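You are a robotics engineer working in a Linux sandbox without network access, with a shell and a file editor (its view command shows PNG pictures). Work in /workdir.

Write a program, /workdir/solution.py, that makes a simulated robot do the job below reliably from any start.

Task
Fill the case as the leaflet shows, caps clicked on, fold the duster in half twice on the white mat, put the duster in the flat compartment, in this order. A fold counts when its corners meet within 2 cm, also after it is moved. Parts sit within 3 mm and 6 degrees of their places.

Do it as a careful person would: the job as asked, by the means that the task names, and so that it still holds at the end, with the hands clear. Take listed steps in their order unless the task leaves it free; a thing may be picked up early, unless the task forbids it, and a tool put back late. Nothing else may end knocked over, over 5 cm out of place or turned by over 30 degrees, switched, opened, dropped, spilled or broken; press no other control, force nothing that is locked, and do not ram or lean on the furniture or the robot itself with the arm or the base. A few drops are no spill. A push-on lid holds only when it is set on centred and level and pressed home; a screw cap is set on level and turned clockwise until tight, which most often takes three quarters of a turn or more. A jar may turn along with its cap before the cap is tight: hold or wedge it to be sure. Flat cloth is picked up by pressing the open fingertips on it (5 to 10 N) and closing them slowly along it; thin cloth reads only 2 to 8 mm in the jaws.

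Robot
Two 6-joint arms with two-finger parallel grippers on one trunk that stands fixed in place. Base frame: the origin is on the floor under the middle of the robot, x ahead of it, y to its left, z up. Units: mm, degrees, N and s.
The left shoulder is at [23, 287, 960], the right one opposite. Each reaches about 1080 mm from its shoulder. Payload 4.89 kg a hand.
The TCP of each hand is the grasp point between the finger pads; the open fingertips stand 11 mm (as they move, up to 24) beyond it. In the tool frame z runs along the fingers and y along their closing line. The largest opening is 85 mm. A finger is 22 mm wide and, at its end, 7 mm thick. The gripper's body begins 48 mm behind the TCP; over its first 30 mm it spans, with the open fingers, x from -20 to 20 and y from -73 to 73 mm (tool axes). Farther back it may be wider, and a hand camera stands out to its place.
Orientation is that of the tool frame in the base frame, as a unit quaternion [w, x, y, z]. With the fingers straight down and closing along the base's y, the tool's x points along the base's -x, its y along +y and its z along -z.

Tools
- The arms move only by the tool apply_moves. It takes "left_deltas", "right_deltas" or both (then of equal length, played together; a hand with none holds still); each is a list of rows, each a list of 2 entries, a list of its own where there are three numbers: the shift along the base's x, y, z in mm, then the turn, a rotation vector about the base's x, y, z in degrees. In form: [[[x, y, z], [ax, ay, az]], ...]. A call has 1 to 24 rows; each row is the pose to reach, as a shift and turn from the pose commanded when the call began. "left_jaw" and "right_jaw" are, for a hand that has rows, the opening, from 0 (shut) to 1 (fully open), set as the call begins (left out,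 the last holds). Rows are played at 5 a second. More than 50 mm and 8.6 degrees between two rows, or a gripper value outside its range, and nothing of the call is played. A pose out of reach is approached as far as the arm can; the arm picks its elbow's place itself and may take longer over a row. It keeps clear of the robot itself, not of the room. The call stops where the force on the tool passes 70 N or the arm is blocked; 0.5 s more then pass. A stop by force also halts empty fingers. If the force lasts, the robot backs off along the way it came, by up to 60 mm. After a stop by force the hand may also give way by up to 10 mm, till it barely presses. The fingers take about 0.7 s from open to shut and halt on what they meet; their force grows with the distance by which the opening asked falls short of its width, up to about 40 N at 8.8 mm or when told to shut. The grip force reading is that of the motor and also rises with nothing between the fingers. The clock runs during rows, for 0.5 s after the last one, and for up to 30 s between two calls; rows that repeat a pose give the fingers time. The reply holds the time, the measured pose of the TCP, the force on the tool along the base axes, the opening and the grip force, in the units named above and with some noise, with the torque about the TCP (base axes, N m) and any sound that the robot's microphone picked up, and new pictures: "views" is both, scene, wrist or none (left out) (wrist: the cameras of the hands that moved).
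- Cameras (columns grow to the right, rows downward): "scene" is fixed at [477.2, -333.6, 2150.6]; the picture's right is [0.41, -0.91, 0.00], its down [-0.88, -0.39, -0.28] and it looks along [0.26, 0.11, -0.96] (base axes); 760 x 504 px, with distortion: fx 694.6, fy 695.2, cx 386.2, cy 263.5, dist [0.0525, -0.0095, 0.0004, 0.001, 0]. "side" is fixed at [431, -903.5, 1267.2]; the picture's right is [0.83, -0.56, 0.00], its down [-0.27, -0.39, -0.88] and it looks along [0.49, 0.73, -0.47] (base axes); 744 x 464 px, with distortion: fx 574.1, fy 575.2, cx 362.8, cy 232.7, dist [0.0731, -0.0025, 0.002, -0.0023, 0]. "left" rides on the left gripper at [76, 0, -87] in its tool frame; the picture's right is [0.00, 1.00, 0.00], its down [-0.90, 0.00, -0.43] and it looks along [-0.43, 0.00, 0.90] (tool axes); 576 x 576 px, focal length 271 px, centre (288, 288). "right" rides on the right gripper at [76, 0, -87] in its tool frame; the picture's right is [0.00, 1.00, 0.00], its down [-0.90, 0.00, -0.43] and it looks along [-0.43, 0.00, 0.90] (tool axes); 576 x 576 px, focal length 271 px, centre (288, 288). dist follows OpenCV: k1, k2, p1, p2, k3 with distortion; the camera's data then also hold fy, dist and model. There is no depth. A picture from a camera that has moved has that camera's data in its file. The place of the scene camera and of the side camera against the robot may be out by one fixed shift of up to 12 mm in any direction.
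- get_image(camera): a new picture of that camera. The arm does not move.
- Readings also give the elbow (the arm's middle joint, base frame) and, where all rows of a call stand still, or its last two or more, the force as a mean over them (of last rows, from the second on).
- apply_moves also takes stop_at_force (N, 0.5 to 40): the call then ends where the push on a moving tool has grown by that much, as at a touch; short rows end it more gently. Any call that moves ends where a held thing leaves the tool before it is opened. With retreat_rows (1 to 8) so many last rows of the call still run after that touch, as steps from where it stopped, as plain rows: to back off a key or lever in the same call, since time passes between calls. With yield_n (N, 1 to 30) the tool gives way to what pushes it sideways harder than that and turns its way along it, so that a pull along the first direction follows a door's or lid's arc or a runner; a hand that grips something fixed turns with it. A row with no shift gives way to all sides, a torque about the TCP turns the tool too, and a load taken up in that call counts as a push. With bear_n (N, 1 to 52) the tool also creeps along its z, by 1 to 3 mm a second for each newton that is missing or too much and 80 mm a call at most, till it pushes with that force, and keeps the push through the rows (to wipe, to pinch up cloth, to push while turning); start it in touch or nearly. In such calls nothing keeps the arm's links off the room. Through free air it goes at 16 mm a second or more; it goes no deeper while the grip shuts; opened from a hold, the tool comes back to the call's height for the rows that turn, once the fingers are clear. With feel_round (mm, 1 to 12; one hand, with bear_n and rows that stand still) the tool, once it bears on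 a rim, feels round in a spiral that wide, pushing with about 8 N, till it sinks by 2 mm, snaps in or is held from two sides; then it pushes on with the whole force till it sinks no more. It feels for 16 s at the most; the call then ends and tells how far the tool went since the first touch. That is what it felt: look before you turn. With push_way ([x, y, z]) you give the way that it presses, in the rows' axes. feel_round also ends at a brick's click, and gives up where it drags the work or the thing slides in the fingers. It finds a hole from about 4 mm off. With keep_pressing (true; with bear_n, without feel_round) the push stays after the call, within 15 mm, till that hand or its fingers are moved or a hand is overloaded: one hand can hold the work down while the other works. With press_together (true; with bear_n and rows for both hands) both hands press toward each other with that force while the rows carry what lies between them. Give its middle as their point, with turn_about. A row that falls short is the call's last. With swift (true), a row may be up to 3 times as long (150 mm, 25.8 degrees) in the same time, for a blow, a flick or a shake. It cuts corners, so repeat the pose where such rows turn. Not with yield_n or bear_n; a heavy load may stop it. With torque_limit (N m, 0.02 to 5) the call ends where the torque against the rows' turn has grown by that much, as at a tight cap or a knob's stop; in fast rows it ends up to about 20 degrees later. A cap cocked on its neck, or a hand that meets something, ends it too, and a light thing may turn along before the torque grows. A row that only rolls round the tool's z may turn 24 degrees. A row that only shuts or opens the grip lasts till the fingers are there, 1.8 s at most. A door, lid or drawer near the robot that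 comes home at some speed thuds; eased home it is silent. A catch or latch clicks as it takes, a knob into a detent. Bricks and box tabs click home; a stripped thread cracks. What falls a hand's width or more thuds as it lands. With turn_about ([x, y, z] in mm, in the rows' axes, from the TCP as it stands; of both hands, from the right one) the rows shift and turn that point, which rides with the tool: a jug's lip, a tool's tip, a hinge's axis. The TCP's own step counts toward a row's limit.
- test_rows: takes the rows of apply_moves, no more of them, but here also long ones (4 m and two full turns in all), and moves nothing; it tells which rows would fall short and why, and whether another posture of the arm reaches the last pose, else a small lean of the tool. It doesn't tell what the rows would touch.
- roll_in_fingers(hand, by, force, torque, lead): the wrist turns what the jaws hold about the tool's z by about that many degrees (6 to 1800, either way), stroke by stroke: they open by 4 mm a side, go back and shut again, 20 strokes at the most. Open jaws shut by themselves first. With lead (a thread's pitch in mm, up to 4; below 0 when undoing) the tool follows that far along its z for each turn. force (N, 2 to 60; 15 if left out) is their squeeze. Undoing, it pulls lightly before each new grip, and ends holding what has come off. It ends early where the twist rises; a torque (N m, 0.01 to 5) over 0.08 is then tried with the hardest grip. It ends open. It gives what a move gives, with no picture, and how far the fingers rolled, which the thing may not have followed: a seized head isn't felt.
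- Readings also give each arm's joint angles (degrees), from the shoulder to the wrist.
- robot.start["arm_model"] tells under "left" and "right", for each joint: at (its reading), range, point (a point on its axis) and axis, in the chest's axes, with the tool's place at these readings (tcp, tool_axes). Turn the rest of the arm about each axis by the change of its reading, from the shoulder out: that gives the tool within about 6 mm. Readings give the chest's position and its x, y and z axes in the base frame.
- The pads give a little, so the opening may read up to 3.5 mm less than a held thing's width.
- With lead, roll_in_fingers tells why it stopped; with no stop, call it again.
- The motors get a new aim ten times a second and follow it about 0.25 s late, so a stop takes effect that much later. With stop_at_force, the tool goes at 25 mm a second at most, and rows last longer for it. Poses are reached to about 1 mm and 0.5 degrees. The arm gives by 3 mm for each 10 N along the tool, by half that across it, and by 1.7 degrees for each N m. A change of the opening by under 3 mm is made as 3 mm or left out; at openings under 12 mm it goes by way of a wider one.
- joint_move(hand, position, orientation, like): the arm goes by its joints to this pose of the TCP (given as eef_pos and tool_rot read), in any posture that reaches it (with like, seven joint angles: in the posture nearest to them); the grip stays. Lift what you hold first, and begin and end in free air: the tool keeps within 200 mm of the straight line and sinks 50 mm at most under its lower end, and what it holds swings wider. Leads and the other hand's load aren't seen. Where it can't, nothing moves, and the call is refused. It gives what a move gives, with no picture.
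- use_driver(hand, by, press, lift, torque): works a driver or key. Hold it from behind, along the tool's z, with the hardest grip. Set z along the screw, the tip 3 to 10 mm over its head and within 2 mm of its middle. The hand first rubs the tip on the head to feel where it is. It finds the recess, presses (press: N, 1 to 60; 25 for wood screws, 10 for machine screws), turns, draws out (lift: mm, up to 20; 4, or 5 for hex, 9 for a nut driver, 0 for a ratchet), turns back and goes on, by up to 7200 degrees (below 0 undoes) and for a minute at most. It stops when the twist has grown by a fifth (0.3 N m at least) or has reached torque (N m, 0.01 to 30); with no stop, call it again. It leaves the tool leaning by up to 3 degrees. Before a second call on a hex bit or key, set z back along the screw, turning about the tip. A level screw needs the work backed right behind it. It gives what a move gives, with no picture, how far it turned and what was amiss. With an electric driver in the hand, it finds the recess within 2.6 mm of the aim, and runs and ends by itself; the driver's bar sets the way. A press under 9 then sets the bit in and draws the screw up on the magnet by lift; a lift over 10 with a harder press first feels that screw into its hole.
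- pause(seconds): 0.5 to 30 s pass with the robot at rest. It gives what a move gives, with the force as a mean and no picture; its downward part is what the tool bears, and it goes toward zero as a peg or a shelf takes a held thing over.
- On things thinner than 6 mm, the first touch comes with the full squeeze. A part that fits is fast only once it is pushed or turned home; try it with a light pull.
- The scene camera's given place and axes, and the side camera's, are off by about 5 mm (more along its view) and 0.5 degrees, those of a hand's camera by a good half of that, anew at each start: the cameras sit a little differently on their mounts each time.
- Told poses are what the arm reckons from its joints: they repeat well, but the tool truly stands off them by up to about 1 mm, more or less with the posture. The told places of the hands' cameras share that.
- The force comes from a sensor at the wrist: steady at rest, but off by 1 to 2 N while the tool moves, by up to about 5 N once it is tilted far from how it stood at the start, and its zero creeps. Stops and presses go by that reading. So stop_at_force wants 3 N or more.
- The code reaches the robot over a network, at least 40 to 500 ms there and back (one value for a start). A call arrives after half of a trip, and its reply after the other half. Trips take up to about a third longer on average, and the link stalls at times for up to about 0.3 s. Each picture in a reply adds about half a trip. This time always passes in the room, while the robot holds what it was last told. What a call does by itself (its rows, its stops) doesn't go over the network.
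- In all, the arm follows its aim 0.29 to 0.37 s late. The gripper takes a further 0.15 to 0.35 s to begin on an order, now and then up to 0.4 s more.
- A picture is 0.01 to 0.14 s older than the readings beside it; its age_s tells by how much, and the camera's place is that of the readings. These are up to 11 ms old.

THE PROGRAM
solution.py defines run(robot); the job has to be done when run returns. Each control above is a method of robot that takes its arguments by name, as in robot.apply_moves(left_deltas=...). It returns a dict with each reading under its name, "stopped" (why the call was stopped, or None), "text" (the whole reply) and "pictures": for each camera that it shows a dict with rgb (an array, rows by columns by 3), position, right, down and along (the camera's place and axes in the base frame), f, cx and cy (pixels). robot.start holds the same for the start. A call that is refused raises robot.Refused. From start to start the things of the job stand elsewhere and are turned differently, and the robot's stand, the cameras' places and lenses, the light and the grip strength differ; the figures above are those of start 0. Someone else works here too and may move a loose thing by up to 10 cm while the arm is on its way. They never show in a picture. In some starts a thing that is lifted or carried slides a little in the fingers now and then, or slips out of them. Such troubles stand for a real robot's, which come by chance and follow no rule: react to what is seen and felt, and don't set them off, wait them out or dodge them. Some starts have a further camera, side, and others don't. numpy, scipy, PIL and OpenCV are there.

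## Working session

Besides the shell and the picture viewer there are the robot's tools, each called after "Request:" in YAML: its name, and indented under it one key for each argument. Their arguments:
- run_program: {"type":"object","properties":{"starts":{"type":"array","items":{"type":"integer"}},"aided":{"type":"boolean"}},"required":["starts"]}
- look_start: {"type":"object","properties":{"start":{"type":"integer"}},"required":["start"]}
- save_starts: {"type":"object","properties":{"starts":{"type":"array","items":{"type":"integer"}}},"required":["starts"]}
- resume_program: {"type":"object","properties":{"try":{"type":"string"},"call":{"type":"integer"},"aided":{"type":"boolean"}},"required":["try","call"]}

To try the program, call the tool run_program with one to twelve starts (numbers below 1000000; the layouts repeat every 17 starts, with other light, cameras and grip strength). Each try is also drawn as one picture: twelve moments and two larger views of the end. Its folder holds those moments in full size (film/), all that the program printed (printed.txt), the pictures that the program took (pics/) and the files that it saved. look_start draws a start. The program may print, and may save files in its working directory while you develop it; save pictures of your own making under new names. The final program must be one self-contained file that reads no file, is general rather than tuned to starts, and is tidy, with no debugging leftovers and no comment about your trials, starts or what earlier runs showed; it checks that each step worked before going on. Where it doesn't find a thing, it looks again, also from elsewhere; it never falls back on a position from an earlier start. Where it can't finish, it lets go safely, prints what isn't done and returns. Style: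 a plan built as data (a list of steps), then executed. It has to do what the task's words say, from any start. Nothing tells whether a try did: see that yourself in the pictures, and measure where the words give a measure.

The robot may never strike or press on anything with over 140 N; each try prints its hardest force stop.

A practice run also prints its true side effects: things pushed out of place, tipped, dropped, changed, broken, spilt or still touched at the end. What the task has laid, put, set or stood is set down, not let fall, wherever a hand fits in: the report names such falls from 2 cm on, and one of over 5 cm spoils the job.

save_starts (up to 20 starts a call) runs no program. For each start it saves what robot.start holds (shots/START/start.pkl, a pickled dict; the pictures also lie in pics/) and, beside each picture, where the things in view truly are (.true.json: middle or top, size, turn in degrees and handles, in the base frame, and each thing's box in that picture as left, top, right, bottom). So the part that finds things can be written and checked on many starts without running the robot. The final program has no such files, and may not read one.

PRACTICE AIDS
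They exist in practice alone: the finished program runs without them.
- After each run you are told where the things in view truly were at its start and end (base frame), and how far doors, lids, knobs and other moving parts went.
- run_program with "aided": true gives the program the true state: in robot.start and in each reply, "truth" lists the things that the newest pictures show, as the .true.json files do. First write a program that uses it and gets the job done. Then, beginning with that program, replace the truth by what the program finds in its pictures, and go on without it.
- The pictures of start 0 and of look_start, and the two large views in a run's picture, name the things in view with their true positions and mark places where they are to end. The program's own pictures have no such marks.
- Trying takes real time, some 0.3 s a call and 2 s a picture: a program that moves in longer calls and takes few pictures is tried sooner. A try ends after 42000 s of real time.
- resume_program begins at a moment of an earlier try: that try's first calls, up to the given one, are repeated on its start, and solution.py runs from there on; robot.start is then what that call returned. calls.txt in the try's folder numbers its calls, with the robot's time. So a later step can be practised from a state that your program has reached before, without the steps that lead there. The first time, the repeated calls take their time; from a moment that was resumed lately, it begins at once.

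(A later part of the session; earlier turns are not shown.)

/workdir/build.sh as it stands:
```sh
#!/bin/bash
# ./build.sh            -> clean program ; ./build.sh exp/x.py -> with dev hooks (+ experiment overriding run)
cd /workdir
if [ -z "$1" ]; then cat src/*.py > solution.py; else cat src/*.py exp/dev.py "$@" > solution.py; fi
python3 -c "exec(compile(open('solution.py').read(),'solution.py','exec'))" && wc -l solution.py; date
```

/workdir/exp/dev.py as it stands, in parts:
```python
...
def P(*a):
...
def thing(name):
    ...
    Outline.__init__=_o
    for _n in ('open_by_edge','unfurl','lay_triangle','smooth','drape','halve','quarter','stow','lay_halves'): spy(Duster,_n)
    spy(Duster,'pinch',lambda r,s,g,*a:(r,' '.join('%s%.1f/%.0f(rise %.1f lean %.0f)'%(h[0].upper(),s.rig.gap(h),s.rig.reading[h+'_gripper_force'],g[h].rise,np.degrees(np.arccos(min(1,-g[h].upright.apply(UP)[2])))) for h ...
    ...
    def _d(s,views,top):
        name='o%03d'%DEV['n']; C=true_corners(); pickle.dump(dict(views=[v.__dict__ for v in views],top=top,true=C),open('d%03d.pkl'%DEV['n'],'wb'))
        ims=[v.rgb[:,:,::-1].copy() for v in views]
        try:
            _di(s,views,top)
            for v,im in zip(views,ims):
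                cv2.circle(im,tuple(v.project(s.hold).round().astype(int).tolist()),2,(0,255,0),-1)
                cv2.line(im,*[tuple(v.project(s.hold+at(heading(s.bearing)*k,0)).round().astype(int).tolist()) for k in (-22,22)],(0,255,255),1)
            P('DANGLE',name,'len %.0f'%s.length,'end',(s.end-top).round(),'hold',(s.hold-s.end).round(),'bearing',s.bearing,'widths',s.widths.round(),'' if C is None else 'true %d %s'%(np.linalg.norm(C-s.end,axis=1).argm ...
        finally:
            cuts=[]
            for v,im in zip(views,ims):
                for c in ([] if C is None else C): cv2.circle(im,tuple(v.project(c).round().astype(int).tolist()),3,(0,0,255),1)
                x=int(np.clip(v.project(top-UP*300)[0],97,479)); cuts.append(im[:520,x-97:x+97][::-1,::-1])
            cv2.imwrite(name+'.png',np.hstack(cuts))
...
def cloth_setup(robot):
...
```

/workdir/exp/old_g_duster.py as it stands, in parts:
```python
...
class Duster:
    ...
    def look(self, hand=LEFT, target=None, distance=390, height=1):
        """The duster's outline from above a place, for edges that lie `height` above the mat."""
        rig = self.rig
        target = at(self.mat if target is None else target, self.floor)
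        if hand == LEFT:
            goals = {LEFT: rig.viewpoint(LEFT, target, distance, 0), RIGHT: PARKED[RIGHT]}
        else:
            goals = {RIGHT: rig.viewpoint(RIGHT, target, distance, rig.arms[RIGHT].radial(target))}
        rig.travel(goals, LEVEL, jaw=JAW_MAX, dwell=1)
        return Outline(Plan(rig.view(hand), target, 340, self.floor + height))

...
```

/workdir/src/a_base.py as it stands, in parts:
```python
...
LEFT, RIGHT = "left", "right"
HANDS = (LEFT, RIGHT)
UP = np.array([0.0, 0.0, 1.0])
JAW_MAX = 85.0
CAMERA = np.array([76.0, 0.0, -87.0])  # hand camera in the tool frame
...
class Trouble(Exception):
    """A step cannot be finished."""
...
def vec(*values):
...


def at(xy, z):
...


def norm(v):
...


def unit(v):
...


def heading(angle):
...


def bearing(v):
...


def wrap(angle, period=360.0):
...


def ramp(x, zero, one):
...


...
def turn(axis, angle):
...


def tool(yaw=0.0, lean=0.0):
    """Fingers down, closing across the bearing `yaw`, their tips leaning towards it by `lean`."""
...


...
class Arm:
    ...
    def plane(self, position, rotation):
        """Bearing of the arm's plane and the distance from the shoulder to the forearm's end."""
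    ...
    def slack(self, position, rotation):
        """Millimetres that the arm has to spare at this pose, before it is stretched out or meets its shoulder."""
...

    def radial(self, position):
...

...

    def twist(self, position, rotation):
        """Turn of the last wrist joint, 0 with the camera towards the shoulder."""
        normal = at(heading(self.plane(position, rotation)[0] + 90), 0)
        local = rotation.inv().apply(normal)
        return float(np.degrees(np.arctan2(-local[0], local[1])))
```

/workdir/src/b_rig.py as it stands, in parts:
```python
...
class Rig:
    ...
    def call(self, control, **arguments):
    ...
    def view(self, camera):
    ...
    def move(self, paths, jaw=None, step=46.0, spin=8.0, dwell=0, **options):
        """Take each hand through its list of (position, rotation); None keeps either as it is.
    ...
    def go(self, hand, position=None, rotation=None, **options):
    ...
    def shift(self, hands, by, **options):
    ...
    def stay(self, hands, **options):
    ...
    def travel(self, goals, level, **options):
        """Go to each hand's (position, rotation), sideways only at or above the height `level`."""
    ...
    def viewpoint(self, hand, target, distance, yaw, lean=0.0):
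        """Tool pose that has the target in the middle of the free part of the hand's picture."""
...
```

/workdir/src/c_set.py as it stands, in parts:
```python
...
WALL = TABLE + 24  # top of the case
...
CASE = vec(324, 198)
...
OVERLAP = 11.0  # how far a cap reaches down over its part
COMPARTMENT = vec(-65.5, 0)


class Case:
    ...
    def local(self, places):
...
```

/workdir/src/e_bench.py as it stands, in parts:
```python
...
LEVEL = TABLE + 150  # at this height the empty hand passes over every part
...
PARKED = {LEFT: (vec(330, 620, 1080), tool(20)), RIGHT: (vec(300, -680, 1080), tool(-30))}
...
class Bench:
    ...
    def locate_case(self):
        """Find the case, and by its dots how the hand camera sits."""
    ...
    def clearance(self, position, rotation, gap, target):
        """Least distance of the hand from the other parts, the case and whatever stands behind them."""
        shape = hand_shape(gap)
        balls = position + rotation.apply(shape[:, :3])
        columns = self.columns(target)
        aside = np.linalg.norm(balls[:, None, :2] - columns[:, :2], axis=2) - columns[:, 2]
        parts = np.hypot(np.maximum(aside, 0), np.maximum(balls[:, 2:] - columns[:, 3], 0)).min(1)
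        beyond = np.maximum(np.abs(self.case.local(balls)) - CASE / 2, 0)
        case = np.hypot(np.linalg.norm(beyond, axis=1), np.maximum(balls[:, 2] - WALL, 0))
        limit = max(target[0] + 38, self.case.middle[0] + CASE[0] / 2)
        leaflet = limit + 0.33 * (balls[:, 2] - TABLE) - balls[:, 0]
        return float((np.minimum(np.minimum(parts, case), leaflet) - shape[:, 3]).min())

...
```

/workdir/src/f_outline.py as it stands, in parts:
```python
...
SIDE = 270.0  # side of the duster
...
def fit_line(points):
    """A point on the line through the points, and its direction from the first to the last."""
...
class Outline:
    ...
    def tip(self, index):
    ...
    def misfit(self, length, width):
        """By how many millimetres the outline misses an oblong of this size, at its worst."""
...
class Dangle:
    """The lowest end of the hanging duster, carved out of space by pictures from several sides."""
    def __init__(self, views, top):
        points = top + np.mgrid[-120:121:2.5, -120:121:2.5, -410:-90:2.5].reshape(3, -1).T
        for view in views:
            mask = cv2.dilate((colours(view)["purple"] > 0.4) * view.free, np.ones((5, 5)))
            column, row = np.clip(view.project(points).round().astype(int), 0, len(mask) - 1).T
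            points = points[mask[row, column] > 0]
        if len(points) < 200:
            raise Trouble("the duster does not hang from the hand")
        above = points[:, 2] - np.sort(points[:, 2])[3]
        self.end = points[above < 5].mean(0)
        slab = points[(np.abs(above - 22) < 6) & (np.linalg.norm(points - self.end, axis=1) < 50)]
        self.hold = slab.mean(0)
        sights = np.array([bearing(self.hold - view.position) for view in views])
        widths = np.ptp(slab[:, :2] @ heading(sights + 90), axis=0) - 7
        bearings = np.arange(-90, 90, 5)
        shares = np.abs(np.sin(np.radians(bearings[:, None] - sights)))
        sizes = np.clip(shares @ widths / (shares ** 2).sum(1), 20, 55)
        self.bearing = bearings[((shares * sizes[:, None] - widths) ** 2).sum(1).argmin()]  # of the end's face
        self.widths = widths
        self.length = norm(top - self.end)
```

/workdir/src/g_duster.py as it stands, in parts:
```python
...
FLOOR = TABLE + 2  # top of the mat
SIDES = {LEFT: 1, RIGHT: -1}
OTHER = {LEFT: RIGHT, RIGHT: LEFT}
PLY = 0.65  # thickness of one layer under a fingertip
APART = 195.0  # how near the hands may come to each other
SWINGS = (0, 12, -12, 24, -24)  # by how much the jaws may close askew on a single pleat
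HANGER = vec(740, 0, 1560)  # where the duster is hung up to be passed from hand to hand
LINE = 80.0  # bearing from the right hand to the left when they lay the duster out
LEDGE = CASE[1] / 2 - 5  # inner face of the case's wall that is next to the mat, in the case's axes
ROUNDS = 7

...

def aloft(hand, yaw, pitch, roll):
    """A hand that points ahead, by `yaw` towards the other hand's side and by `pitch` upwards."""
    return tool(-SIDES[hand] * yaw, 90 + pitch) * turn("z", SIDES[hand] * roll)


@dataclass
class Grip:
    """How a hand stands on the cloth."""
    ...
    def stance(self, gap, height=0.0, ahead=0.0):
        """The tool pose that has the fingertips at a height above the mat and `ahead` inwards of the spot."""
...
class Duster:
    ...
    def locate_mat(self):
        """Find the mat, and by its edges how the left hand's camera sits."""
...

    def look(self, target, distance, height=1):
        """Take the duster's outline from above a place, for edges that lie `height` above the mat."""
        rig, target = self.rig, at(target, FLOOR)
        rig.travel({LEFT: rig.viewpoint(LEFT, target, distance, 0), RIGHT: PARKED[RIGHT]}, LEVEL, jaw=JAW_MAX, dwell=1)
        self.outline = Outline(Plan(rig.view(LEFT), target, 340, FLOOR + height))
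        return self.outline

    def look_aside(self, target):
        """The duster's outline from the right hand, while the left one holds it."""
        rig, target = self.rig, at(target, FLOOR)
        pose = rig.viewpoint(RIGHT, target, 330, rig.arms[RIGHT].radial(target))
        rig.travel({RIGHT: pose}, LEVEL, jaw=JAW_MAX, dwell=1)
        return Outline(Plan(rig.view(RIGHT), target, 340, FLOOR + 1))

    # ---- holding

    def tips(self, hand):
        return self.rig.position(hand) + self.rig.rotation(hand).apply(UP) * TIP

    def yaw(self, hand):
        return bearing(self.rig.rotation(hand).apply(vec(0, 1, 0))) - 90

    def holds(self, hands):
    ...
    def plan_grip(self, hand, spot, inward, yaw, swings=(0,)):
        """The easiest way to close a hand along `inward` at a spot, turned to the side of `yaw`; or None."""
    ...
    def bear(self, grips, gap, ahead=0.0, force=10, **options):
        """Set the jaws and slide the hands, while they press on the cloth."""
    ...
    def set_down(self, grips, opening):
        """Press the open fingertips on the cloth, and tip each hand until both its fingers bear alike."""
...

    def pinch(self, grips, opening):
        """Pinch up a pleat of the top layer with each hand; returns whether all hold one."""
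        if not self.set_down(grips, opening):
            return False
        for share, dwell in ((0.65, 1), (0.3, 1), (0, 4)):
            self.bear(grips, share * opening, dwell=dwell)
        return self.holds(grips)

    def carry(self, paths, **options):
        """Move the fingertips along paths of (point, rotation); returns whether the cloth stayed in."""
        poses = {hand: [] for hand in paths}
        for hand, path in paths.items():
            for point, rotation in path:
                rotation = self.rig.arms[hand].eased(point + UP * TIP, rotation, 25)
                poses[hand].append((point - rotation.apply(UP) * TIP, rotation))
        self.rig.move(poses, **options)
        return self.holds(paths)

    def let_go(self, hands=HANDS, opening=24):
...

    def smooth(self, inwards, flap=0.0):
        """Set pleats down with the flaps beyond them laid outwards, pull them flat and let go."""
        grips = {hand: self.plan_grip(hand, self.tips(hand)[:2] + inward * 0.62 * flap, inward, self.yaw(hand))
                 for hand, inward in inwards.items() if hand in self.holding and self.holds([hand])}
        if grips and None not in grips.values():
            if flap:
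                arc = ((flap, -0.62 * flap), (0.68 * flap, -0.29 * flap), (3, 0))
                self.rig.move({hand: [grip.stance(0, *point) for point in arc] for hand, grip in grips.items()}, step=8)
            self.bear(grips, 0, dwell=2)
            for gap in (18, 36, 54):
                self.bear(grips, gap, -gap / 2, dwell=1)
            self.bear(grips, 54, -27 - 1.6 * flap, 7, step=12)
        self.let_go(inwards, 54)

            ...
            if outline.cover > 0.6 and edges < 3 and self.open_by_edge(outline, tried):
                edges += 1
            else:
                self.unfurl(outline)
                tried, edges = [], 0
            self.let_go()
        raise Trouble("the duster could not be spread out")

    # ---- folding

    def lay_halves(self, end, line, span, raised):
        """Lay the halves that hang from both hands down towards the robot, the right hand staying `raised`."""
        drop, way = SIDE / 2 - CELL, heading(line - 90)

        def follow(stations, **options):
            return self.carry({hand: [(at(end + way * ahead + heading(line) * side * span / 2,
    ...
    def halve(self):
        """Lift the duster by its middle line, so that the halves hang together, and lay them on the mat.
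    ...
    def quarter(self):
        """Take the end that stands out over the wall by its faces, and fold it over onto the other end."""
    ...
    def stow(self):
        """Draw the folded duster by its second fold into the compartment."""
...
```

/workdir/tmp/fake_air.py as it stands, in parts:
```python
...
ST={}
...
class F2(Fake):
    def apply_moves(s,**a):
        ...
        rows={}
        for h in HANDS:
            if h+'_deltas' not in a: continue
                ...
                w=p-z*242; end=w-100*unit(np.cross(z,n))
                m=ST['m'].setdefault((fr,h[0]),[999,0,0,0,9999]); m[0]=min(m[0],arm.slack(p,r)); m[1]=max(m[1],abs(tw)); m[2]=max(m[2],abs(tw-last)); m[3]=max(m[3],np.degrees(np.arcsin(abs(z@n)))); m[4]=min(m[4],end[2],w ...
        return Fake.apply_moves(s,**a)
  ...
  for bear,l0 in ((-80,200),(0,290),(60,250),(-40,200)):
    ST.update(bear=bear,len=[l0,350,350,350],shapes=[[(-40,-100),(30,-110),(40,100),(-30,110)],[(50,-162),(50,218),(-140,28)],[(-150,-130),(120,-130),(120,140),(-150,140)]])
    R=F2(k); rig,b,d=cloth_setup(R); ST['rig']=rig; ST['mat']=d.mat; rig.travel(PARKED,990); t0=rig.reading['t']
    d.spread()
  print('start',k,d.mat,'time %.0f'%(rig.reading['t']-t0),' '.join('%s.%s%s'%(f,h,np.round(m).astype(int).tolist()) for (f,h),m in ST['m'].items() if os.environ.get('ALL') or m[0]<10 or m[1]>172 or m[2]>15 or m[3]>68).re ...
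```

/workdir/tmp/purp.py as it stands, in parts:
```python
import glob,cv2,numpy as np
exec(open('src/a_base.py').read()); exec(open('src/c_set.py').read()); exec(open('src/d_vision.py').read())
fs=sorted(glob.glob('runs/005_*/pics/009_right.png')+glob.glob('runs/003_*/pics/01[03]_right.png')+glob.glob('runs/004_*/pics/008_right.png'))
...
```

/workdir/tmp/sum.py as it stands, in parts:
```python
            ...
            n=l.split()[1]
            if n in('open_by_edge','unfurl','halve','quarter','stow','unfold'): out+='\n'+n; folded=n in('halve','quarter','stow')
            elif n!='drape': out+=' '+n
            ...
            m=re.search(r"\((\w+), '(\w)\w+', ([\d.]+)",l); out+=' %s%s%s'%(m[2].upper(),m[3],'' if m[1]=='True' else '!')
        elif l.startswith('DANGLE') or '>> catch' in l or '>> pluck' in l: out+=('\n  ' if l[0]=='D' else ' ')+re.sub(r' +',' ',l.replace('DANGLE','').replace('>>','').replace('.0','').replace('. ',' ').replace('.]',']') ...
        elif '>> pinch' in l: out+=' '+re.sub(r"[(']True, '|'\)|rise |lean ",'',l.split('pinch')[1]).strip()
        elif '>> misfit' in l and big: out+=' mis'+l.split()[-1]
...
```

View /workdir/tmp/m.png

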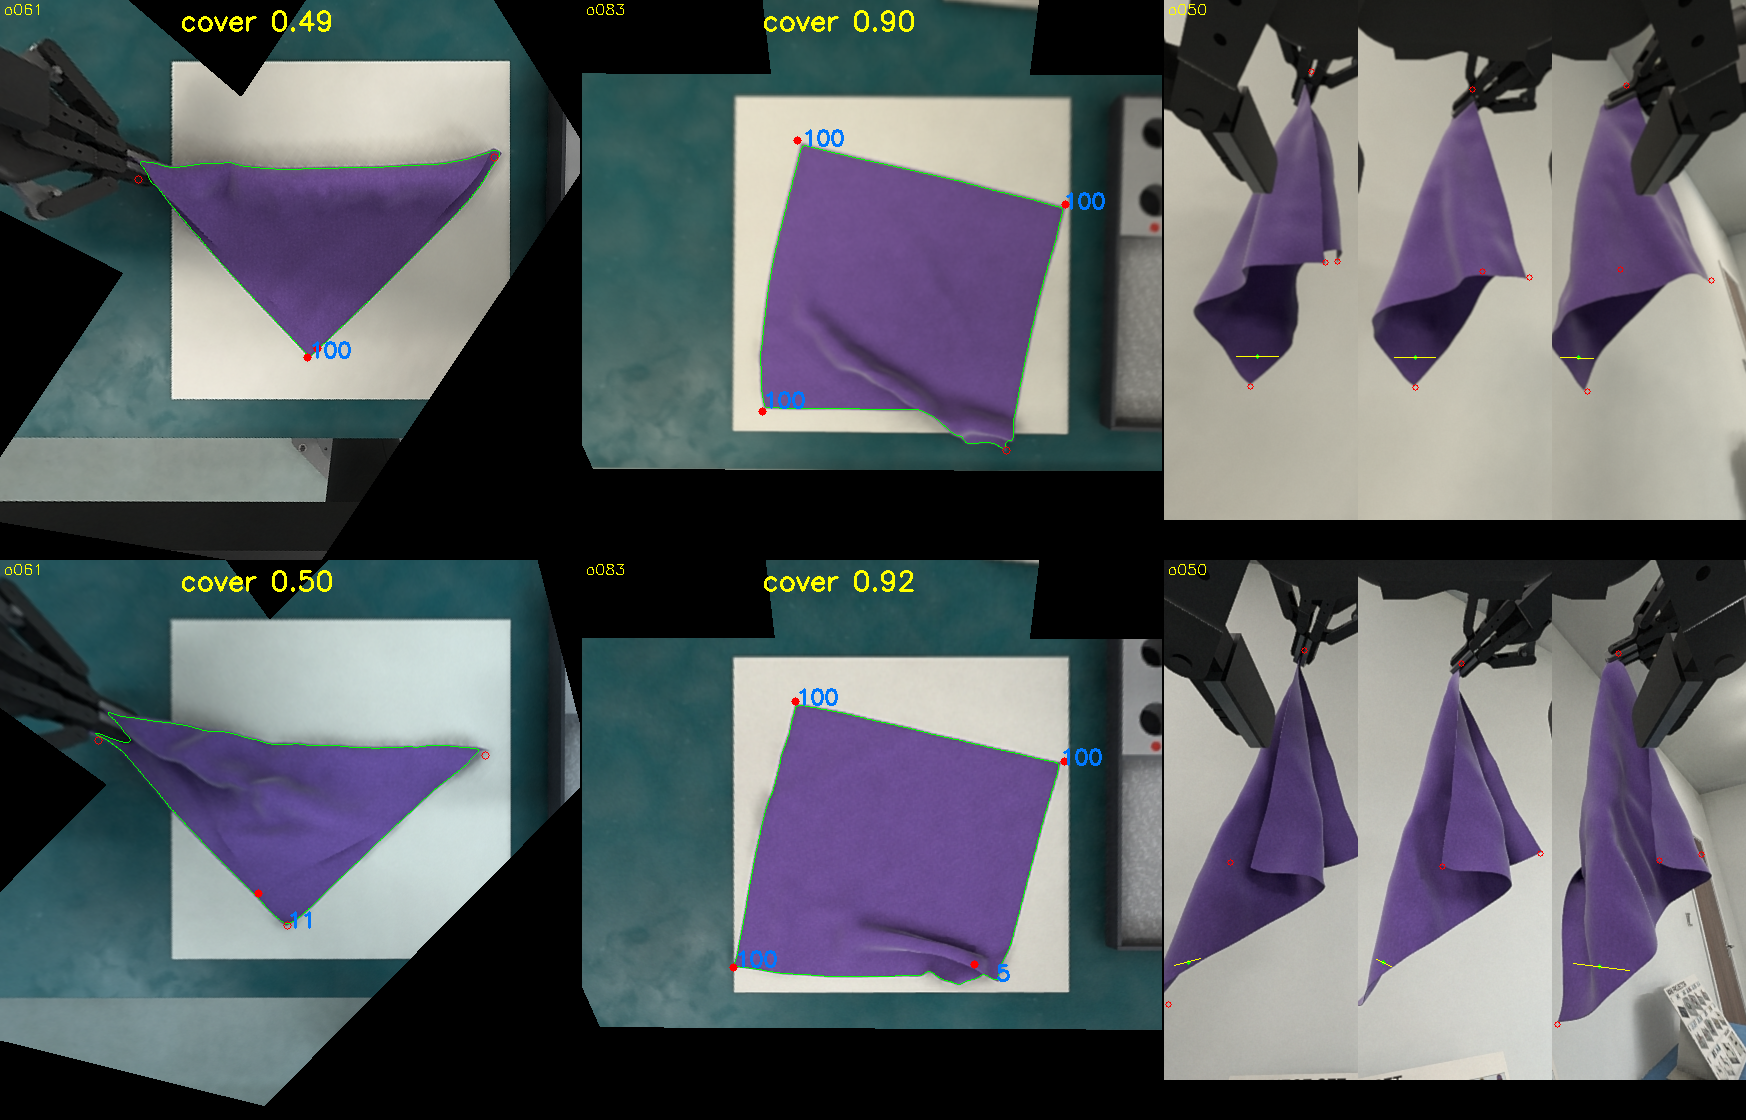

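```bash
cd /workdir && python3 - <<'E'
s=open('src/g_duster.py').read()
s=s.replace('''HANGER = vec(740, 0, 1560)  # where the duster is hung up to be passed from hand to hand
''','')
a=s.index('def aloft('); b=s.index('@dataclass\nclass Grip')
s=s[:a]+s[b:]
a=s.index('    def pinch('); b=s.index('    def carry(')
s=s[:a]+'''    def pinch(self, grips, opening, inwards=0.0):
        """Pinch up a pleat of the top layer with each hand; returns whether all hold one.

        With `inwards` at 1 only the outer finger travels, at 0 both do.
        """
        if not self.set_down(grips, opening):
            return False
        for share, force, dwell in ((0.75, 10, 1), (0.5, 10, 1), (0.27, 10, 1), (0, 6, 4)):
            self.bear(grips, share * opening, inwards * (1 - share) * opening / 2, force, dwell=dwell)
        return self.holds(grips)

'''+s[b:]
a=s.index('    def smooth('); b=s.index('    # ---- folding')
s=s[:a]+'''    def put_down(self):
        """Let go, after lowering onto the mat whatever still hangs from a hand."""
        for hand in sorted(self.holding, key=lambda hand: (self.holds([hand]), -self.tips(hand)[2])):
            if self.holding == {hand} and self.holds([hand]) and self.tips(hand)[2] > FLOOR + 60:
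                rotation, other = tool(self.rig.arms[hand].radial(self.mat)), OTHER[hand]
                self.rig.travel({other: PARKED[other]}, LEVEL + 100)
                self.carry({hand: [(at(self.mat + (-70, -60), FLOOR + 380), rotation),
                                   (at(self.mat + (0, 40), FLOOR + 30), rotation)]})
            self.let_go([hand], 50)

    # ---- spreading

    def hanger(self):
        """Where both hands can hold the duster up, as nearly above the mat as they reach."""
        place, base = np.maximum(self.mat, (640, 130)), self.rig.arms[RIGHT].base[:2]
        while norm(place - base) > 885:
            place = place + heading(-125) * 5
        return at(place, FLOOR + min(780 + 885 - norm(place - base), 820))

    def ahead(self):
        return np.mean([arm.radial(self.hanger()) for arm in self.rig.arms.values()])

    def aloft(self, hand, yaw, pitch, roll=0.0):
        """A hand that points at the hanger, by `yaw` from its own side and by `pitch` from below."""
        return tool(self.ahead() - SIDES[hand] * yaw, 90 + pitch) * turn("z", SIDES[hand] * roll)

    def pluck(self, outline):
        """Take the heap by its top with the left hand, and hang it up."""
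        rig, arm = self.rig, self.rig.arms[LEFT]
        places = outline.middle + np.mgrid[-120:121:6, -120:121:6].reshape(2, -1).T
        across = heading(bearing(fit_line(outline.points)[1]) + 90)
        grips = (self.plan_grip(LEFT, spot, across, arm.radial(spot), (0, 30, -30, 90))
                 for spot in sorted(places, key=outline.depth)[:-200:-5])
        grip = next(filter(None, grips), None)
        if grip is None:
            raise Trouble("the duster lies where no hand fits in")
        self.holding.add(LEFT)
        for height in (18, 7) * (outline.cover < 0.22 or outline.cover < 0.4 > outline.fill - 0.45):
            rig.travel({LEFT: grip.stance(0, 80)}, LEVEL - 30, jaw=56)
            rig.go(LEFT, *grip.stance(0, height), step=20, dwell=1)
            rig.stay([LEFT], jaw=0, dwell=2)
            if rig.gap(LEFT) > 1.1:
                break
        else:
            self.pinch({LEFT: grip}, 56)
        return (self.holds([LEFT]) and self.carry({LEFT: [(at(grip.spot, FLOOR + 330), grip.upright)]})
                and self.carry({LEFT: [(self.hanger(), self.aloft(LEFT, 22, -10))]}))

    def inspect(self, hand):
        """Look from three sides at what hangs from the other hand, once it has come to rest."""
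        rig, top, views = self.rig, self.tips(OTHER[hand]), []
        for sight in (-12, 28, 68):
            rotation = self.aloft(hand, 14 + sight / 2, 0)
            eye = top - at(heading(self.ahead() - SIDES[hand] * sight) * 260, 310)
            rig.go(hand, eye - rotation.apply(CAMERA), rotation, jaw=JAW_MAX, dwell=1)
            if not views:
                rig.call("pause", seconds=5)
            views.append(rig.view(hand))
        return Dangle(views, top)

    def catch(self, hand, dangle):
        """Take the hanging duster's lowest corner by its faces, from below."""
        rig = self.rig
        yaw = 22 + wrap(SIDES[hand] * (self.ahead() - dangle.bearing) - 22, 180)
        rotation = self.aloft(hand, np.clip(yaw, -15, 60), 36)
        along = rotation.apply(UP)
        position = dangle.hold - along * 12
        rig.move({hand: [(position - at(unit(along[:2]) * back, below), rotation)
                         for back, below in ((125, 20), (65, 25))]}, jaw=70)
        rig.go(hand, position, rotation, step=24, dwell=1)
        for opening, dwell in ((25, 1), (0, 3)):
            rig.stay([hand], jaw=opening, dwell=dwell)
        self.holding.add(hand)
        return self.holds([hand])

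    def wheel(self, lower, last, span):
        """Turn the hands round each other, with the duster between them; at 180 degrees they have changed places."""
        upper = OTHER[lower]
        rolled = abs(self.rig.arms[upper].twist(self.rig.position(upper), self.rig.rotation(upper))) > 90
        paths = {hand: [] for hand in HANDS}
        for hand, angle in itertools.product(HANDS, range(15, last + 1, 15)):
            phase = angle if hand == lower else 180 - angle
            down, aside = heading(phase) * span / 2
            yaw, pitch, roll = (np.interp(phase, (0, 90, 180), row) for row in ((22, 35, 22), (36, 0, -10), (0, 90, 165)))
            paths[hand].append((self.hanger() + at(heading(self.ahead() + 90 * SIDES[hand]) * aside, -down - span / 2),
                                self.aloft(hand, yaw, pitch, roll * (rolled or hand == lower))))
        return self.carry(paths)

    def hang_by_diagonal(self):
        """Pass the duster from hand to hand by its lowest end, until two opposite corners are held."""
        hand, cornered = RIGHT, False
        for _ in range(6):
            dangle = self.inspect(hand)
            if dangle.hold is None or not self.holds([OTHER[hand]]):
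                break
            if self.catch(hand, dangle):
                span = norm(self.tips(LEFT) - self.tips(RIGHT)) - 8
                if cornered and span > 1.08 * SIDE:
                    return self.wheel(hand, 90, span)
                if not self.wheel(hand, 180, span - 6):
                    break
                hand, cornered = OTHER[hand], True
            self.rig.stay([hand], jaw=60, dwell=2)
            self.rig.shift([hand], at(self.rig.rotation(hand).apply(UP) * -130, -10))
            self.holding.discard(hand)
        return False

    def lay_triangle(self):
        """Lay the duster down from its diagonal, with both free corners towards the robot."""
        span, room = norm(self.tips(LEFT) - self.tips(RIGHT)), ramp(self.mat[0], 480, 760)

        def follow(stations, **options):
            return self.carry({hand: [(at(self.mat + (ahead, 55 + side * span / 2), FLOOR + height),
                                       turn("y", -pitch * room) * tool(-90 * side, lean))
                                      for ahead, height, pitch, lean in stations]
                               for hand, side in SIDES.items()}, **options)

        return (follow([(-160, 330, 45, 24), (-160, 205, 30, 24)], dwell=3)
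                and follow([(-150, 175, 25, 24), (15, 26, 0, 10), (40, 18, 0, 10)], step=30))

    def take_apex(self):
        """With the triangle's right end held, pinch the top layer near its apex with the left hand."""
        self.let_go([LEFT], 30)
        outline = self.look(self.mat + (-70, 40), 330, 2, park=False)
        apex = outline.tip(int(outline.points[:, 0].argmin()))
        along = unit(self.tips(RIGHT)[:2] - apex.place)
        spot = apex.place + along * 50 + heading(bearing(along) + 90) * 25
        grip = self.plan_grip(LEFT, spot, along, bearing(along) + 90)
        return grip and self.pinch({LEFT: grip}, 46, 1)

    def drape(self):
        """Hang the duster by the edge between the hands, and lay it down towards the robot."""
        now, way = {hand: self.tips(hand) for hand in HANDS}, heading(LINE + 90)
        swing, span = wrap(bearing(now[LEFT] - now[RIGHT]) - LINE), norm(now[LEFT] - now[RIGHT])
        yaws = {LEFT: LINE - 90, RIGHT: LINE}
        turns = {hand: wrap(self.yaw(hand) - yaws[hand]) for hand in HANDS}

        def follow(stations, **options):
            return self.carry({hand: [(centre + at(heading(LINE + swing * left) * SIDES[hand] * apart / 2, 0),
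                                       tool(yaws[hand] + turns[hand] * left)) for centre, apart, left in stations]
                               for hand in HANDS}, **options)

        raised, end = at((now[LEFT] + now[RIGHT]) / 2, FLOOR + 130), at(self.mat + (-125, 20), FLOOR + 42)
        start = end + at(-way * 225, 228)
        if not follow([(start + (raised - start) * left, span - 10, left) for left in (1, 2 / 3, 1 / 3, 0)]):
            return False
        follow([(start, SIDE - 35, 0)], stop_at_force=3)
        span = norm(self.tips(LEFT) - self.tips(RIGHT)) - 6
        stations = (start + at(way * 12, -30), end - at(way * 25, 0), end)
        return self.holds(HANDS) and follow([(centre, span, 0) for centre in stations], step=34)

    def smooth(self):
        """Set the left hand's pleat down with its flap outwards, and pull it flat against the right hand."""
        inward, way, corner = heading(LINE + 180), heading(LINE + 90), self.tips(RIGHT)
        grip = self.plan_grip(LEFT, self.tips(LEFT)[:2] + way * 22 + inward * 28, inward, self.yaw(LEFT))
        arc = ((30, -25, -8), (16, -14, -2), (3, 0, 0))
        self.carry({LEFT: [(at(grip.spot + inward * ahead + way * on, FLOOR + z), grip.upright) for z, ahead, on in arc],
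                    RIGHT: [(at(corner[:2] + way * (30 + on), FLOOR + 16 + z / 2), tool(LINE)) for z, _, on in arc]},
                   step=10)
        self.bear({LEFT: grip}, 0, dwell=2)
        for gap in (18, 36, 54):
            self.bear({LEFT: grip}, gap, -gap / 2, dwell=1)
        self.bear({LEFT: grip}, 54, -27 - 42, 6, step=12)
        self.rig.shift([RIGHT], at(way * 10, -4))
        self.let_go([RIGHT], 40)
        self.let_go([LEFT], 54)

    def spread(self):
        """Work the duster flat on the mat."""
        for count in range(ROUNDS):
            outline = self.look(self.mat + (-15, 0), 400)
            if not outline.whole:
                outline = self.look(outline.middle, 400)
            if outline.misfit(SIDE - 2, SIDE - 2) < FLAT + 2 * count:
                return
            if self.pluck(outline) and self.hang_by_diagonal() and self.lay_triangle() and self.take_apex() and self.drape():
                self.smooth()
            self.put_down()
        raise Trouble("the duster could not be spread out")

'''+s[b:]
s=s.replace("ROUNDS = 7","ROUNDS = 5\nFLAT = 10")
s=s.replace('''    def look(self, target, distance, height=1):''','''    def look(self, target, distance, height=1, park=True):''')
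s=s.replace('''        rig.travel({LEFT: rig.viewpoint(LEFT, target, distance, 0), RIGHT: PARKED[RIGHT]}, LEVEL, jaw=JAW_MAX, dwell=1)
''','''        goals = {LEFT: rig.viewpoint(LEFT, target, distance, 0), RIGHT: PARKED[RIGHT]}
        rig.travel({hand: goals[hand] for hand in HANDS if hand not in self.holding}, LEVEL, jaw=JAW_MAX, dwell=1)
''').replace(", park=True","").replace(", park=False","")
a=s.index('    def look_aside('); b=s.index('    # ---- holding')
s=s[:a]+s[b:]
s=s.replace("for height in (18, 7) * (outline.cover < 0.22 or outline.cover < 0.4 > outline.fill - 0.45):","for height in (18, 7) * (outline.cover < 0.4):")
s=s.replace('''SWINGS = (0, 12, -12, 24, -24)  # by how much the jaws may close askew on a single pleat
''','').replace('''APART = 195.0  # how near the hands may come to each other
''','')
open('src/g_duster.py','w').write(s)

s=open('src/f_outline.py').read()
s=s.replace('''        if len(points) < 200:
            raise Trouble("the duster does not hang from the hand")
''','''        self.hold = None
        if len(points) < 200:
            return
''').replace("np.abs(above - 22) < 6","np.abs(above - 18) < 6")
open('src/f_outline.py','w').write(s)

s=open('src/e_bench.py').read()
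s=s.replace('''        beyond = np.maximum(np.abs(self.case.local(balls)) - CASE / 2, 0)
        case = np.hypot(np.linalg.norm(beyond, axis=1), np.maximum(balls[:, 2] - WALL, 0))
''','''        local = self.case.local(balls)
        outside = np.linalg.norm(np.maximum(np.abs(local) - CASE / 2, 0), axis=1)
        inside = np.maximum(HOLLOW / 2 - np.abs(local - COMPARTMENT), 0).min(1)
        case = np.hypot(outside + inside, np.maximum(balls[:, 2] - WALL, 0))
''')
open('src/e_bench.py','w').write(s)
s=open('src/c_set.py').read()
s=s.replace("COMPARTMENT = vec(-65.5, 0)\n","COMPARTMENT = vec(-65.5, 0)\nHOLLOW = vec(182, 188)  # size of the compartment\n")
open('src/c_set.py','w').write(s)

s=open('exp/dev.py').read()
s=s.replace("('open_by_edge','unfurl','lay_triangle','smooth','drape','halve','quarter','stow','lay_halves')","('lay_triangle','take_apex','smooth','drape','halve','quarter','stow','lay_halves')")
s=s.replace("            _di(s,views,top)\n","            _di(s,views,top)\n            if s.hold is None: return P('DANGLE none')\n")
open('exp/dev.py','w').write(s)
s=open('tmp/sum.py').read()
s=s.replace("('\\n  ' if l[0]=='D' else ' ')","('\\n  ' if l[0]=='D' else '\\n' if 'pluck' in l else ' ')").replace("'unfurl','halve'","'lay_triangle','halve'")
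open('tmp/sum.py','w').write(s)
s=open('tmp/fake_air.py').read()
s=s.replace("[(50,-162),(50,218),(-140,28)]","[(40,-135),(40,245),(-150,55)]").replace("[(-150,-130),(120,-130),(120,140),(-150,140)]]","[(-178,-90),(88,-137),(135,129),(-131,176)]]")
s=s.replace("m[4]=min(m[4],end[2],w[2]); last=tw","m[4]=min(m[4],end[2],w[2]); last=tw; m[5]=min(m[5],ST['b'].clearance(p,r,20,p[:2]+(200,0)))").replace("[999,0,0,0,9999]","[999,0,0,0,9999,99]").replace("ST['rig']=rig;","ST['rig']=rig; ST['b']=b;").replace("or m[3]>68","or m[3]>68 or m[5]<10 or m[4]<900").replace("k,d.mat,","k,d.mat,d.hanger().round(),")
open('tmp/fake_air.py','w').write(s)
E
cat > exp/x_cloth.py <<'E'

ROUNDS=3; FLAT=25
def run(robot):
    rig,b,d=cloth_setup(robot); DEV['cloth']=2; tops=b.tops; b.tops={}
    try:
        b.locate_case(); d.locate_mat(); b.tops=tops
        P('MAT',d.mat,thing('white mat')['top'])
        d.spread(); d.halve(); d.quarter(); d.stow()
    except Trouble as e: P('TROUBLE',e)
E
./build.sh exp/x_cloth.py; ALL=1 python3 tmp/fake_air.py 8 2>&1 | tail -5 | cut -c1-1500; python3 tmp/fake_air.py 0 1 2 3 6 9 14 15 2>&1 | tail -12 | cut -c1-700
```

```text
1710 solution.py
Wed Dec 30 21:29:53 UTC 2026
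start 8 [790. 300.] [ 707.  181. 1524.] time 110 <module>.l[242,40,5,0,1259,99] <module>.r[278,40,5,0,1314,99] look.l[89,111,9,9,1099,99] look.r[71,40,4,0,1107,99] pluck.l[85,93,8,26,1026,99] inspect.r[177,40,11,51,1190,99] catch.r[-11,42,10,52,990,99] wheel.l[174,90,10,50,953,99] wheel.r[23,162,9,34,1015,99] hang_by_diagonal.l[142,2,0,3,1007,99] inspect.l[169,5,4,68,1038,99] catch.l[110,53,18,67,920,99] lay_triangle.l[141,139,8,57,1022,99] lay_triangle.r[35,89,5,28,969,15] let_go.l[132,111,0,9,1007,99] set_down.l[183,44,7,0,1011,99] bear.l[270,45,1,0,1007,99] drape.l[28,45,7,1,1050,99] drape.r[38,61,1,9,1005,54] smooth.l[304,24,1,0,1011,99] smooth.r[69,42,1,0,1022,85] let_go.r[81,40,0,0,1022,88]
start 0 [840. 150.] [ 788.   76. 1526.] time 110 catch.r[-5,45,11,54,986,99]
start 1 [690. 300.] [ 647.  239. 1525.] time 110 catch.r[-14,41,11,51,996,99] inspect.l[101,6,5,77,1039,99] catch.l[29,62,30,76,920,99]
start 2 [740. 250.] [ 697.  189. 1526.] time 110 catch.r[-10,42,10,52,993,99] inspect.l[160,5,4,69,1040,99] catch.l[99,54,19,68,922,99]
start 3 [440.  50.] [ 640.  130. 1562.] time 110 inspect.l[171,7,5,69,1076,99] catch.l[77,52,19,68,960,99]
start 6 [540. 150.] [ 640.  150. 1562.] time 110 inspect.l[162,7,5,71,1076,99] catch.l[72,54,21,70,959,99]
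start 9 [740. 200.] [ 717.  167. 1526.] time 110 catch.r[-9,43,10,52,991,99] catch.l[127,52,17,66,922,99]
start 14 [790. 300.] [ 707.  181. 1524.] time 110 catch.r[-11,42,10,52,990,99] catch.l[110,53,18,67,920,99] lay_triangle.r[35,89,5,28,969,8]
start 15 [790. 200.] [ 744.  134. 1526.] time 110 catch.r[-7,43,10,53,990,99]
```

```bash
cd /workdir && python3 - <<'E'
s=open('src/g_duster.py').read()
s=s.replace('''        yaw = 22 + wrap(SIDES[hand] * (self.ahead() - dangle.bearing) - 22, 180)
        rotation = self.aloft(hand, np.clip(yaw, -15, 60), 36)
''','''        arm, wanted = rig.arms[hand], SIDES[hand] * (self.ahead() - dangle.bearing)

        def cost(yaw):
            rotation = self.aloft(hand, yaw, 36)
            poses = [(dangle.hold - at(rotation.apply(UP) * back, 15), rotation) for back in (12, 150)]
            return abs(wrap(yaw - wanted, 180)) + sum(5 * max(20 - arm.slack(*pose), 0)
                                                      + 5 * max(arm.skew(*pose) - 55, 0) for pose in poses)

        rotation = self.aloft(hand, min(range(-20, 71, 5), key=cost), 36)
''')
s=s.replace("[(self.hanger(), self.aloft(LEFT, 22, -10))]","[(self.hanger() - UP * 60, self.aloft(LEFT, 22, -10))]")
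s=s.replace("for sight in (-12, 28, 68):\n            rotation = self.aloft(hand, 14 + sight / 2, 0)","for sight in (-10, 27, 64):\n            rotation = self.aloft(hand, 18 + sight / 3, 0)")
s=s.replace("* 260, 310)","* 260, min(310, top[2] - FLOOR - 450))")
open('src/g_duster.py','w').write(s)
s=open('src/a_base.py').read()
s=s.replace('''    def twist(self''','''    def skew(self, position, rotation):
        """Angle between the hand and the arm's plane; at 90 degrees the wrist locks."""
        normal = at(heading(self.plane(position, rotation)[0] + 90), 0)
        return float(np.degrees(np.arcsin(abs(rotation.apply(UP) @ normal))))

    def twist(self''')
open('src/a_base.py','w').write(s)
E
./build.sh exp/x_cloth.py; python3 tmp/fake_air.py 0 1 2 3 6 8 9 14 15 2>&1 | tail -12 | cut -c1-700; python3 tmp/fake_cloth.py 14 031_start14/o057 2>&1 | tail -3; ls runs/031_start14/*.pkl runs/031_start9/*.pkl | tr '\n' ' '
```

```text
1722 solution.py
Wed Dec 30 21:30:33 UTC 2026
start 0 [840. 150.] [ 788.   76. 1526.] time 110 
start 1 [690. 300.] [ 647.  239. 1525.] time 110 catch.l[33,80,21,71,920,99]
start 2 [740. 250.] [ 697.  189. 1526.] time 110 catch.l[106,72,15,64,922,99]
start 3 [440.  50.] [ 640.  130. 1562.] time 110 
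start 6 [540. 150.] [ 640.  150. 1562.] time 110 catch.l[73,72,16,65,959,99]
start 8 [790. 300.] [ 707.  181. 1524.] time 110 
start 9 [740. 200.] [ 717.  167. 1526.] time 110 
start 14 [790. 300.] [ 707.  181. 1524.] time 110 lay_triangle.r[35,89,5,28,969,8]
start 15 [790. 200.] [ 744.  134. 1526.] time 109 
runs/031_start14/o022.pkl runs/031_start14/o037.pkl runs/031_start14/o057.pkl runs/031_start14/o058.pkl runs/031_start14/o069.pkl runs/031_start14/o084.pkl runs/031_start14/o098.pkl runs/031_start9/o022.pkl runs/031_start9/o036.pkl runs/031_start9/o040.pkl runs/031_start9/o052.pkl runs/031_start9/o068.pkl runs/031_start9/o088.pkl runs/031_start9/o118.pkl runs/031_start9/o147.pkl runs/031_start9/o148.pkl runs/031_start9/o159.pkl runs/031_start9/o175.pkl runs/031_start9/o189.pkl 
```

Request:
run_program:
  starts: [14,1,0]
  aided: true

```text
start 14: the program ran to its end; ended at 150 s after 77 calls; force stops 0; side effects: none; picture: runs/048_start14/film.png
truly, at the start (base frame, mm): eyepiece case middle [770.0, 2.0, 752.0], turned -93.0 degrees; red eyepiece middle [702.0, -339.0, 771.0], turned -43.0 degrees; yellow eyepiece middle [911.0, -274.0, 771.0], turned -66.0 degrees; blue eyepiece middle [729.0, -210.0, 771.0], turned -66.0 degrees; brass extender tube middle [780.0, -281.0, 779.0], turned 109.0 degrees; lens fluid bottle middle [990.0, -78.0, 780.0], turned -49.0 degrees; orange dust blower middle [802.0, -199.0, 791.0], turned -25.0 degrees; white eye cap middle [983.0, -252.0, 747.0], turned 128.0 degrees; white eye cap middle [987.0, -165.0, 747.0], turned 166.0 degrees; white eye cap middle [631.0, -324.0, 747.0], turned -80.0 degrees; green tube cap middle [883.0, -197.0, 747.0], turned -11.0 degrees; teal bottle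 cap middle [777.0, -427.0, 747.0], turned 159.0 degrees; duster middle [806.0, 282.0, 758.0], its own corners [[766.0, 352.0, 743.0], [803.0, 287.0, 743.0], [890.0, 177.0, 743.0], [769.0, 248.0, 743.0]], 21% lying open; white mat top [790.0, 300.0, 742.0], turned -90.0 degrees; flat compartment top [704.0, 6.0, 745.0], turned -93.0 degrees
truly, at the end (base frame, mm): eyepiece case middle [770.0, 2.0, 752.0], turned -93.0 degrees; red eyepiece middle [702.0, -339.0, 771.0], turned -43.0 degrees; yellow eyepiece middle [911.0, -274.0, 771.0], turned -66.0 degrees; blue eyepiece middle [729.0, -210.0, 771.0], turned -66.0 degrees; brass extender tube middle [780.0, -281.0, 779.0], turned 109.0 degrees; lens fluid bottle middle [990.0, -78.0, 780.0], turned -49.0 degrees; orange dust blower middle [802.0, -199.0, 791.0], turned -25.0 degrees; white eye cap middle [983.0, -252.0, 747.0], turned 128.0 degrees; white eye cap middle [987.0, -165.0, 747.0], turned 166.0 degrees; white eye cap middle [631.0, -324.0, 747.0], turned -80.0 degrees; green tube cap middle [883.0, -197.0, 747.0], turned -11.0 degrees; teal bottle cap middle [777.0, -427.0, 747.0], turned 159.0 degrees; duster middle [770.0, 315.0, 758.0], its own corners [[749.0, 293.0, 756.0], [705.0, 263.0, 743.0], [735.0, 357.0, 746.0], [860.0, 316.0, 754.0]], 20% lying open; white mat top [790.0, 300.0, 742.0], turned -90.0 degrees; flat compartment top [704.0, 6.0, 745.0], turned -93.0 degrees

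start 1: the program ran to its end; ended at 149 s after 74 calls; force stops 0; side effects: none; picture: runs/048_start1/film.png
truly, at the start (base frame, mm): eyepiece case middle [679.0, -10.0, 752.0], turned -88.0 degrees; red eyepiece middle [665.0, -167.0, 771.0], turned -5.0 degrees; yellow eyepiece middle [810.0, -174.0, 771.0], turned 110.0 degrees; blue eyepiece middle [635.0, -371.0, 771.0], turned -83.0 degrees; brass extender tube middle [597.0, -161.0, 779.0], turned 17.0 degrees; lens fluid bottle middle [556.0, -246.0, 780.0], turned -95.0 degrees; orange dust blower middle [814.0, -251.0, 791.0], turned -73.0 degrees; white eye cap middle [802.0, -395.0, 747.0], turned -50.0 degrees; white eye cap middle [620.0, -291.0, 747.0], turned -146.0 degrees; white eye cap middle [533.0, -339.0, 747.0], turned -59.0 degrees; green tube cap middle [714.0, -262.0, 747.0], turned -122.0 degrees; teal bottle cap middle [738.0, -369.0, 747.0], turned -68.0 degrees; duster middle [609.0, 322.0, 758.0], its own corners [[568.0, 380.0, 743.0], [611.0, 316.0, 743.0], [703.0, 233.0, 743.0], [585.0, 268.0, 743.0]], 19% lying open; white mat top [690.0, 300.0, 742.0], turned -90.0 degrees; flat compartment top [613.0, -13.0, 745.0], turned -88.0 degrees
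truly, at the end (base frame, mm): eyepiece case middle [679.0, -10.0, 752.0], turned -88.0 degrees; red eyepiece middle [665.0, -167.0, 771.0], turned -5.0 degrees; yellow eyepiece middle [810.0, -174.0, 771.0], turned 110.0 degrees; blue eyepiece middle [635.0, -371.0, 771.0], turned -83.0 degrees; brass extender tube middle [597.0, -161.0, 779.0], turned 17.0 degrees; lens fluid bottle middle [556.0, -246.0, 780.0], turned -95.0 degrees; orange dust blower middle [814.0, -251.0, 791.0], turned -73.0 degrees; white eye cap middle [802.0, -395.0, 747.0], turned -50.0 degrees; white eye cap middle [620.0, -291.0, 747.0], turned -146.0 degrees; white eye cap middle [533.0, -339.0, 747.0], turned -59.0 degrees; green tube cap middle [714.0, -262.0, 747.0], turned -122.0 degrees; teal bottle cap middle [738.0, -369.0, 747.0], turned -68.0 degrees; duster middle [646.0, 366.0, 759.0], its own corners [[566.0, 351.0, 743.0], [617.0, 343.0, 742.0], [607.0, 326.0, 743.0], [680.0, 326.0, 780.0]], 21% lying open; white mat top [690.0, 300.0, 742.0], turned -90.0 degrees; flat compartment top [613.0, -13.0, 745.0], turned -88.0 degrees; eyepiece leaflet middle [1019.0, 104.0, 873.0], turned -104.0 degrees

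start 0: the program ran to its end; ended at 427 s after 199 calls; force stops 0; side effects: none; picture: runs/048_start0/film.png
truly, at the start (base frame, mm): eyepiece case middle [882.0, -169.0, 752.0], turned -96.0 degrees; red eyepiece middle [910.0, -326.0, 771.0], turned -176.0 degrees; yellow eyepiece middle [762.0, -402.0, 771.0], turned -169.0 degrees; blue eyepiece middle [667.0, -198.0, 771.0], turned -129.0 degrees; brass extender tube middle [1026.0, -401.0, 779.0], turned 170.0 degrees; lens fluid bottle middle [706.0, -368.0, 780.0], turned 64.0 degrees; orange dust blower middle [855.0, -508.0, 791.0], turned 147.0 degrees; white eye cap middle [765.0, -501.0, 747.0], turned -102.0 degrees; white eye cap middle [832.0, -350.0, 747.0], turned -149.0 degrees; white eye cap middle [924.0, -410.0, 747.0], turned 7.0 degrees; green tube cap middle [992.0, -506.0, 747.0], turned 25.0 degrees; teal bottle cap middle [984.0, -344.0, 747.0], turned -167.0 degrees; duster middle [827.0, 130.0, 757.0], its own corners [[807.0, 209.0, 743.0], [818.0, 131.0, 743.0], [890.0, 9.0, 743.0], [773.0, 90.0, 743.0]], 23% lying open; white mat top [840.0, 150.0, 742.0], turned -90.0 degrees; flat compartment top [816.0, -162.0, 745.0], turned -96.0 degrees
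truly, at the end (base frame, mm): eyepiece case middle [882.0, -169.0, 752.0], turned -96.0 degrees; red eyepiece middle [910.0, -326.0, 771.0], turned -176.0 degrees; yellow eyepiece middle [762.0, -402.0, 771.0], turned -169.0 degrees; blue eyepiece middle [667.0, -198.0, 771.0], turned -129.0 degrees; brass extender tube middle [1026.0, -401.0, 779.0], turned 170.0 degrees; lens fluid bottle middle [706.0, -368.0, 780.0], turned 64.0 degrees; orange dust blower middle [855.0, -508.0, 791.0], turned 147.0 degrees; white eye cap middle [765.0, -501.0, 747.0], turned -102.0 degrees; white eye cap middle [832.0, -350.0, 747.0], turned -149.0 degrees; white eye cap middle [924.0, -410.0, 747.0], turned 7.0 degrees; green tube cap middle [992.0, -506.0, 747.0], turned 25.0 degrees; teal bottle cap middle [984.0, -344.0, 747.0], turned -167.0 degrees; duster middle [807.0, -146.0, 752.0], its own corners [[873.0, -71.0, 768.0], [781.0, -209.0, 763.0], [862.0, -74.0, 768.0], [844.0, -51.0, 780.0]], 30% lying open; flat compartment top [816.0, -162.0, 745.0], turned -96.0 degrees; eyepiece leaflet middle [1190.0, -144.0, 873.0], turned -91.0 degrees
```

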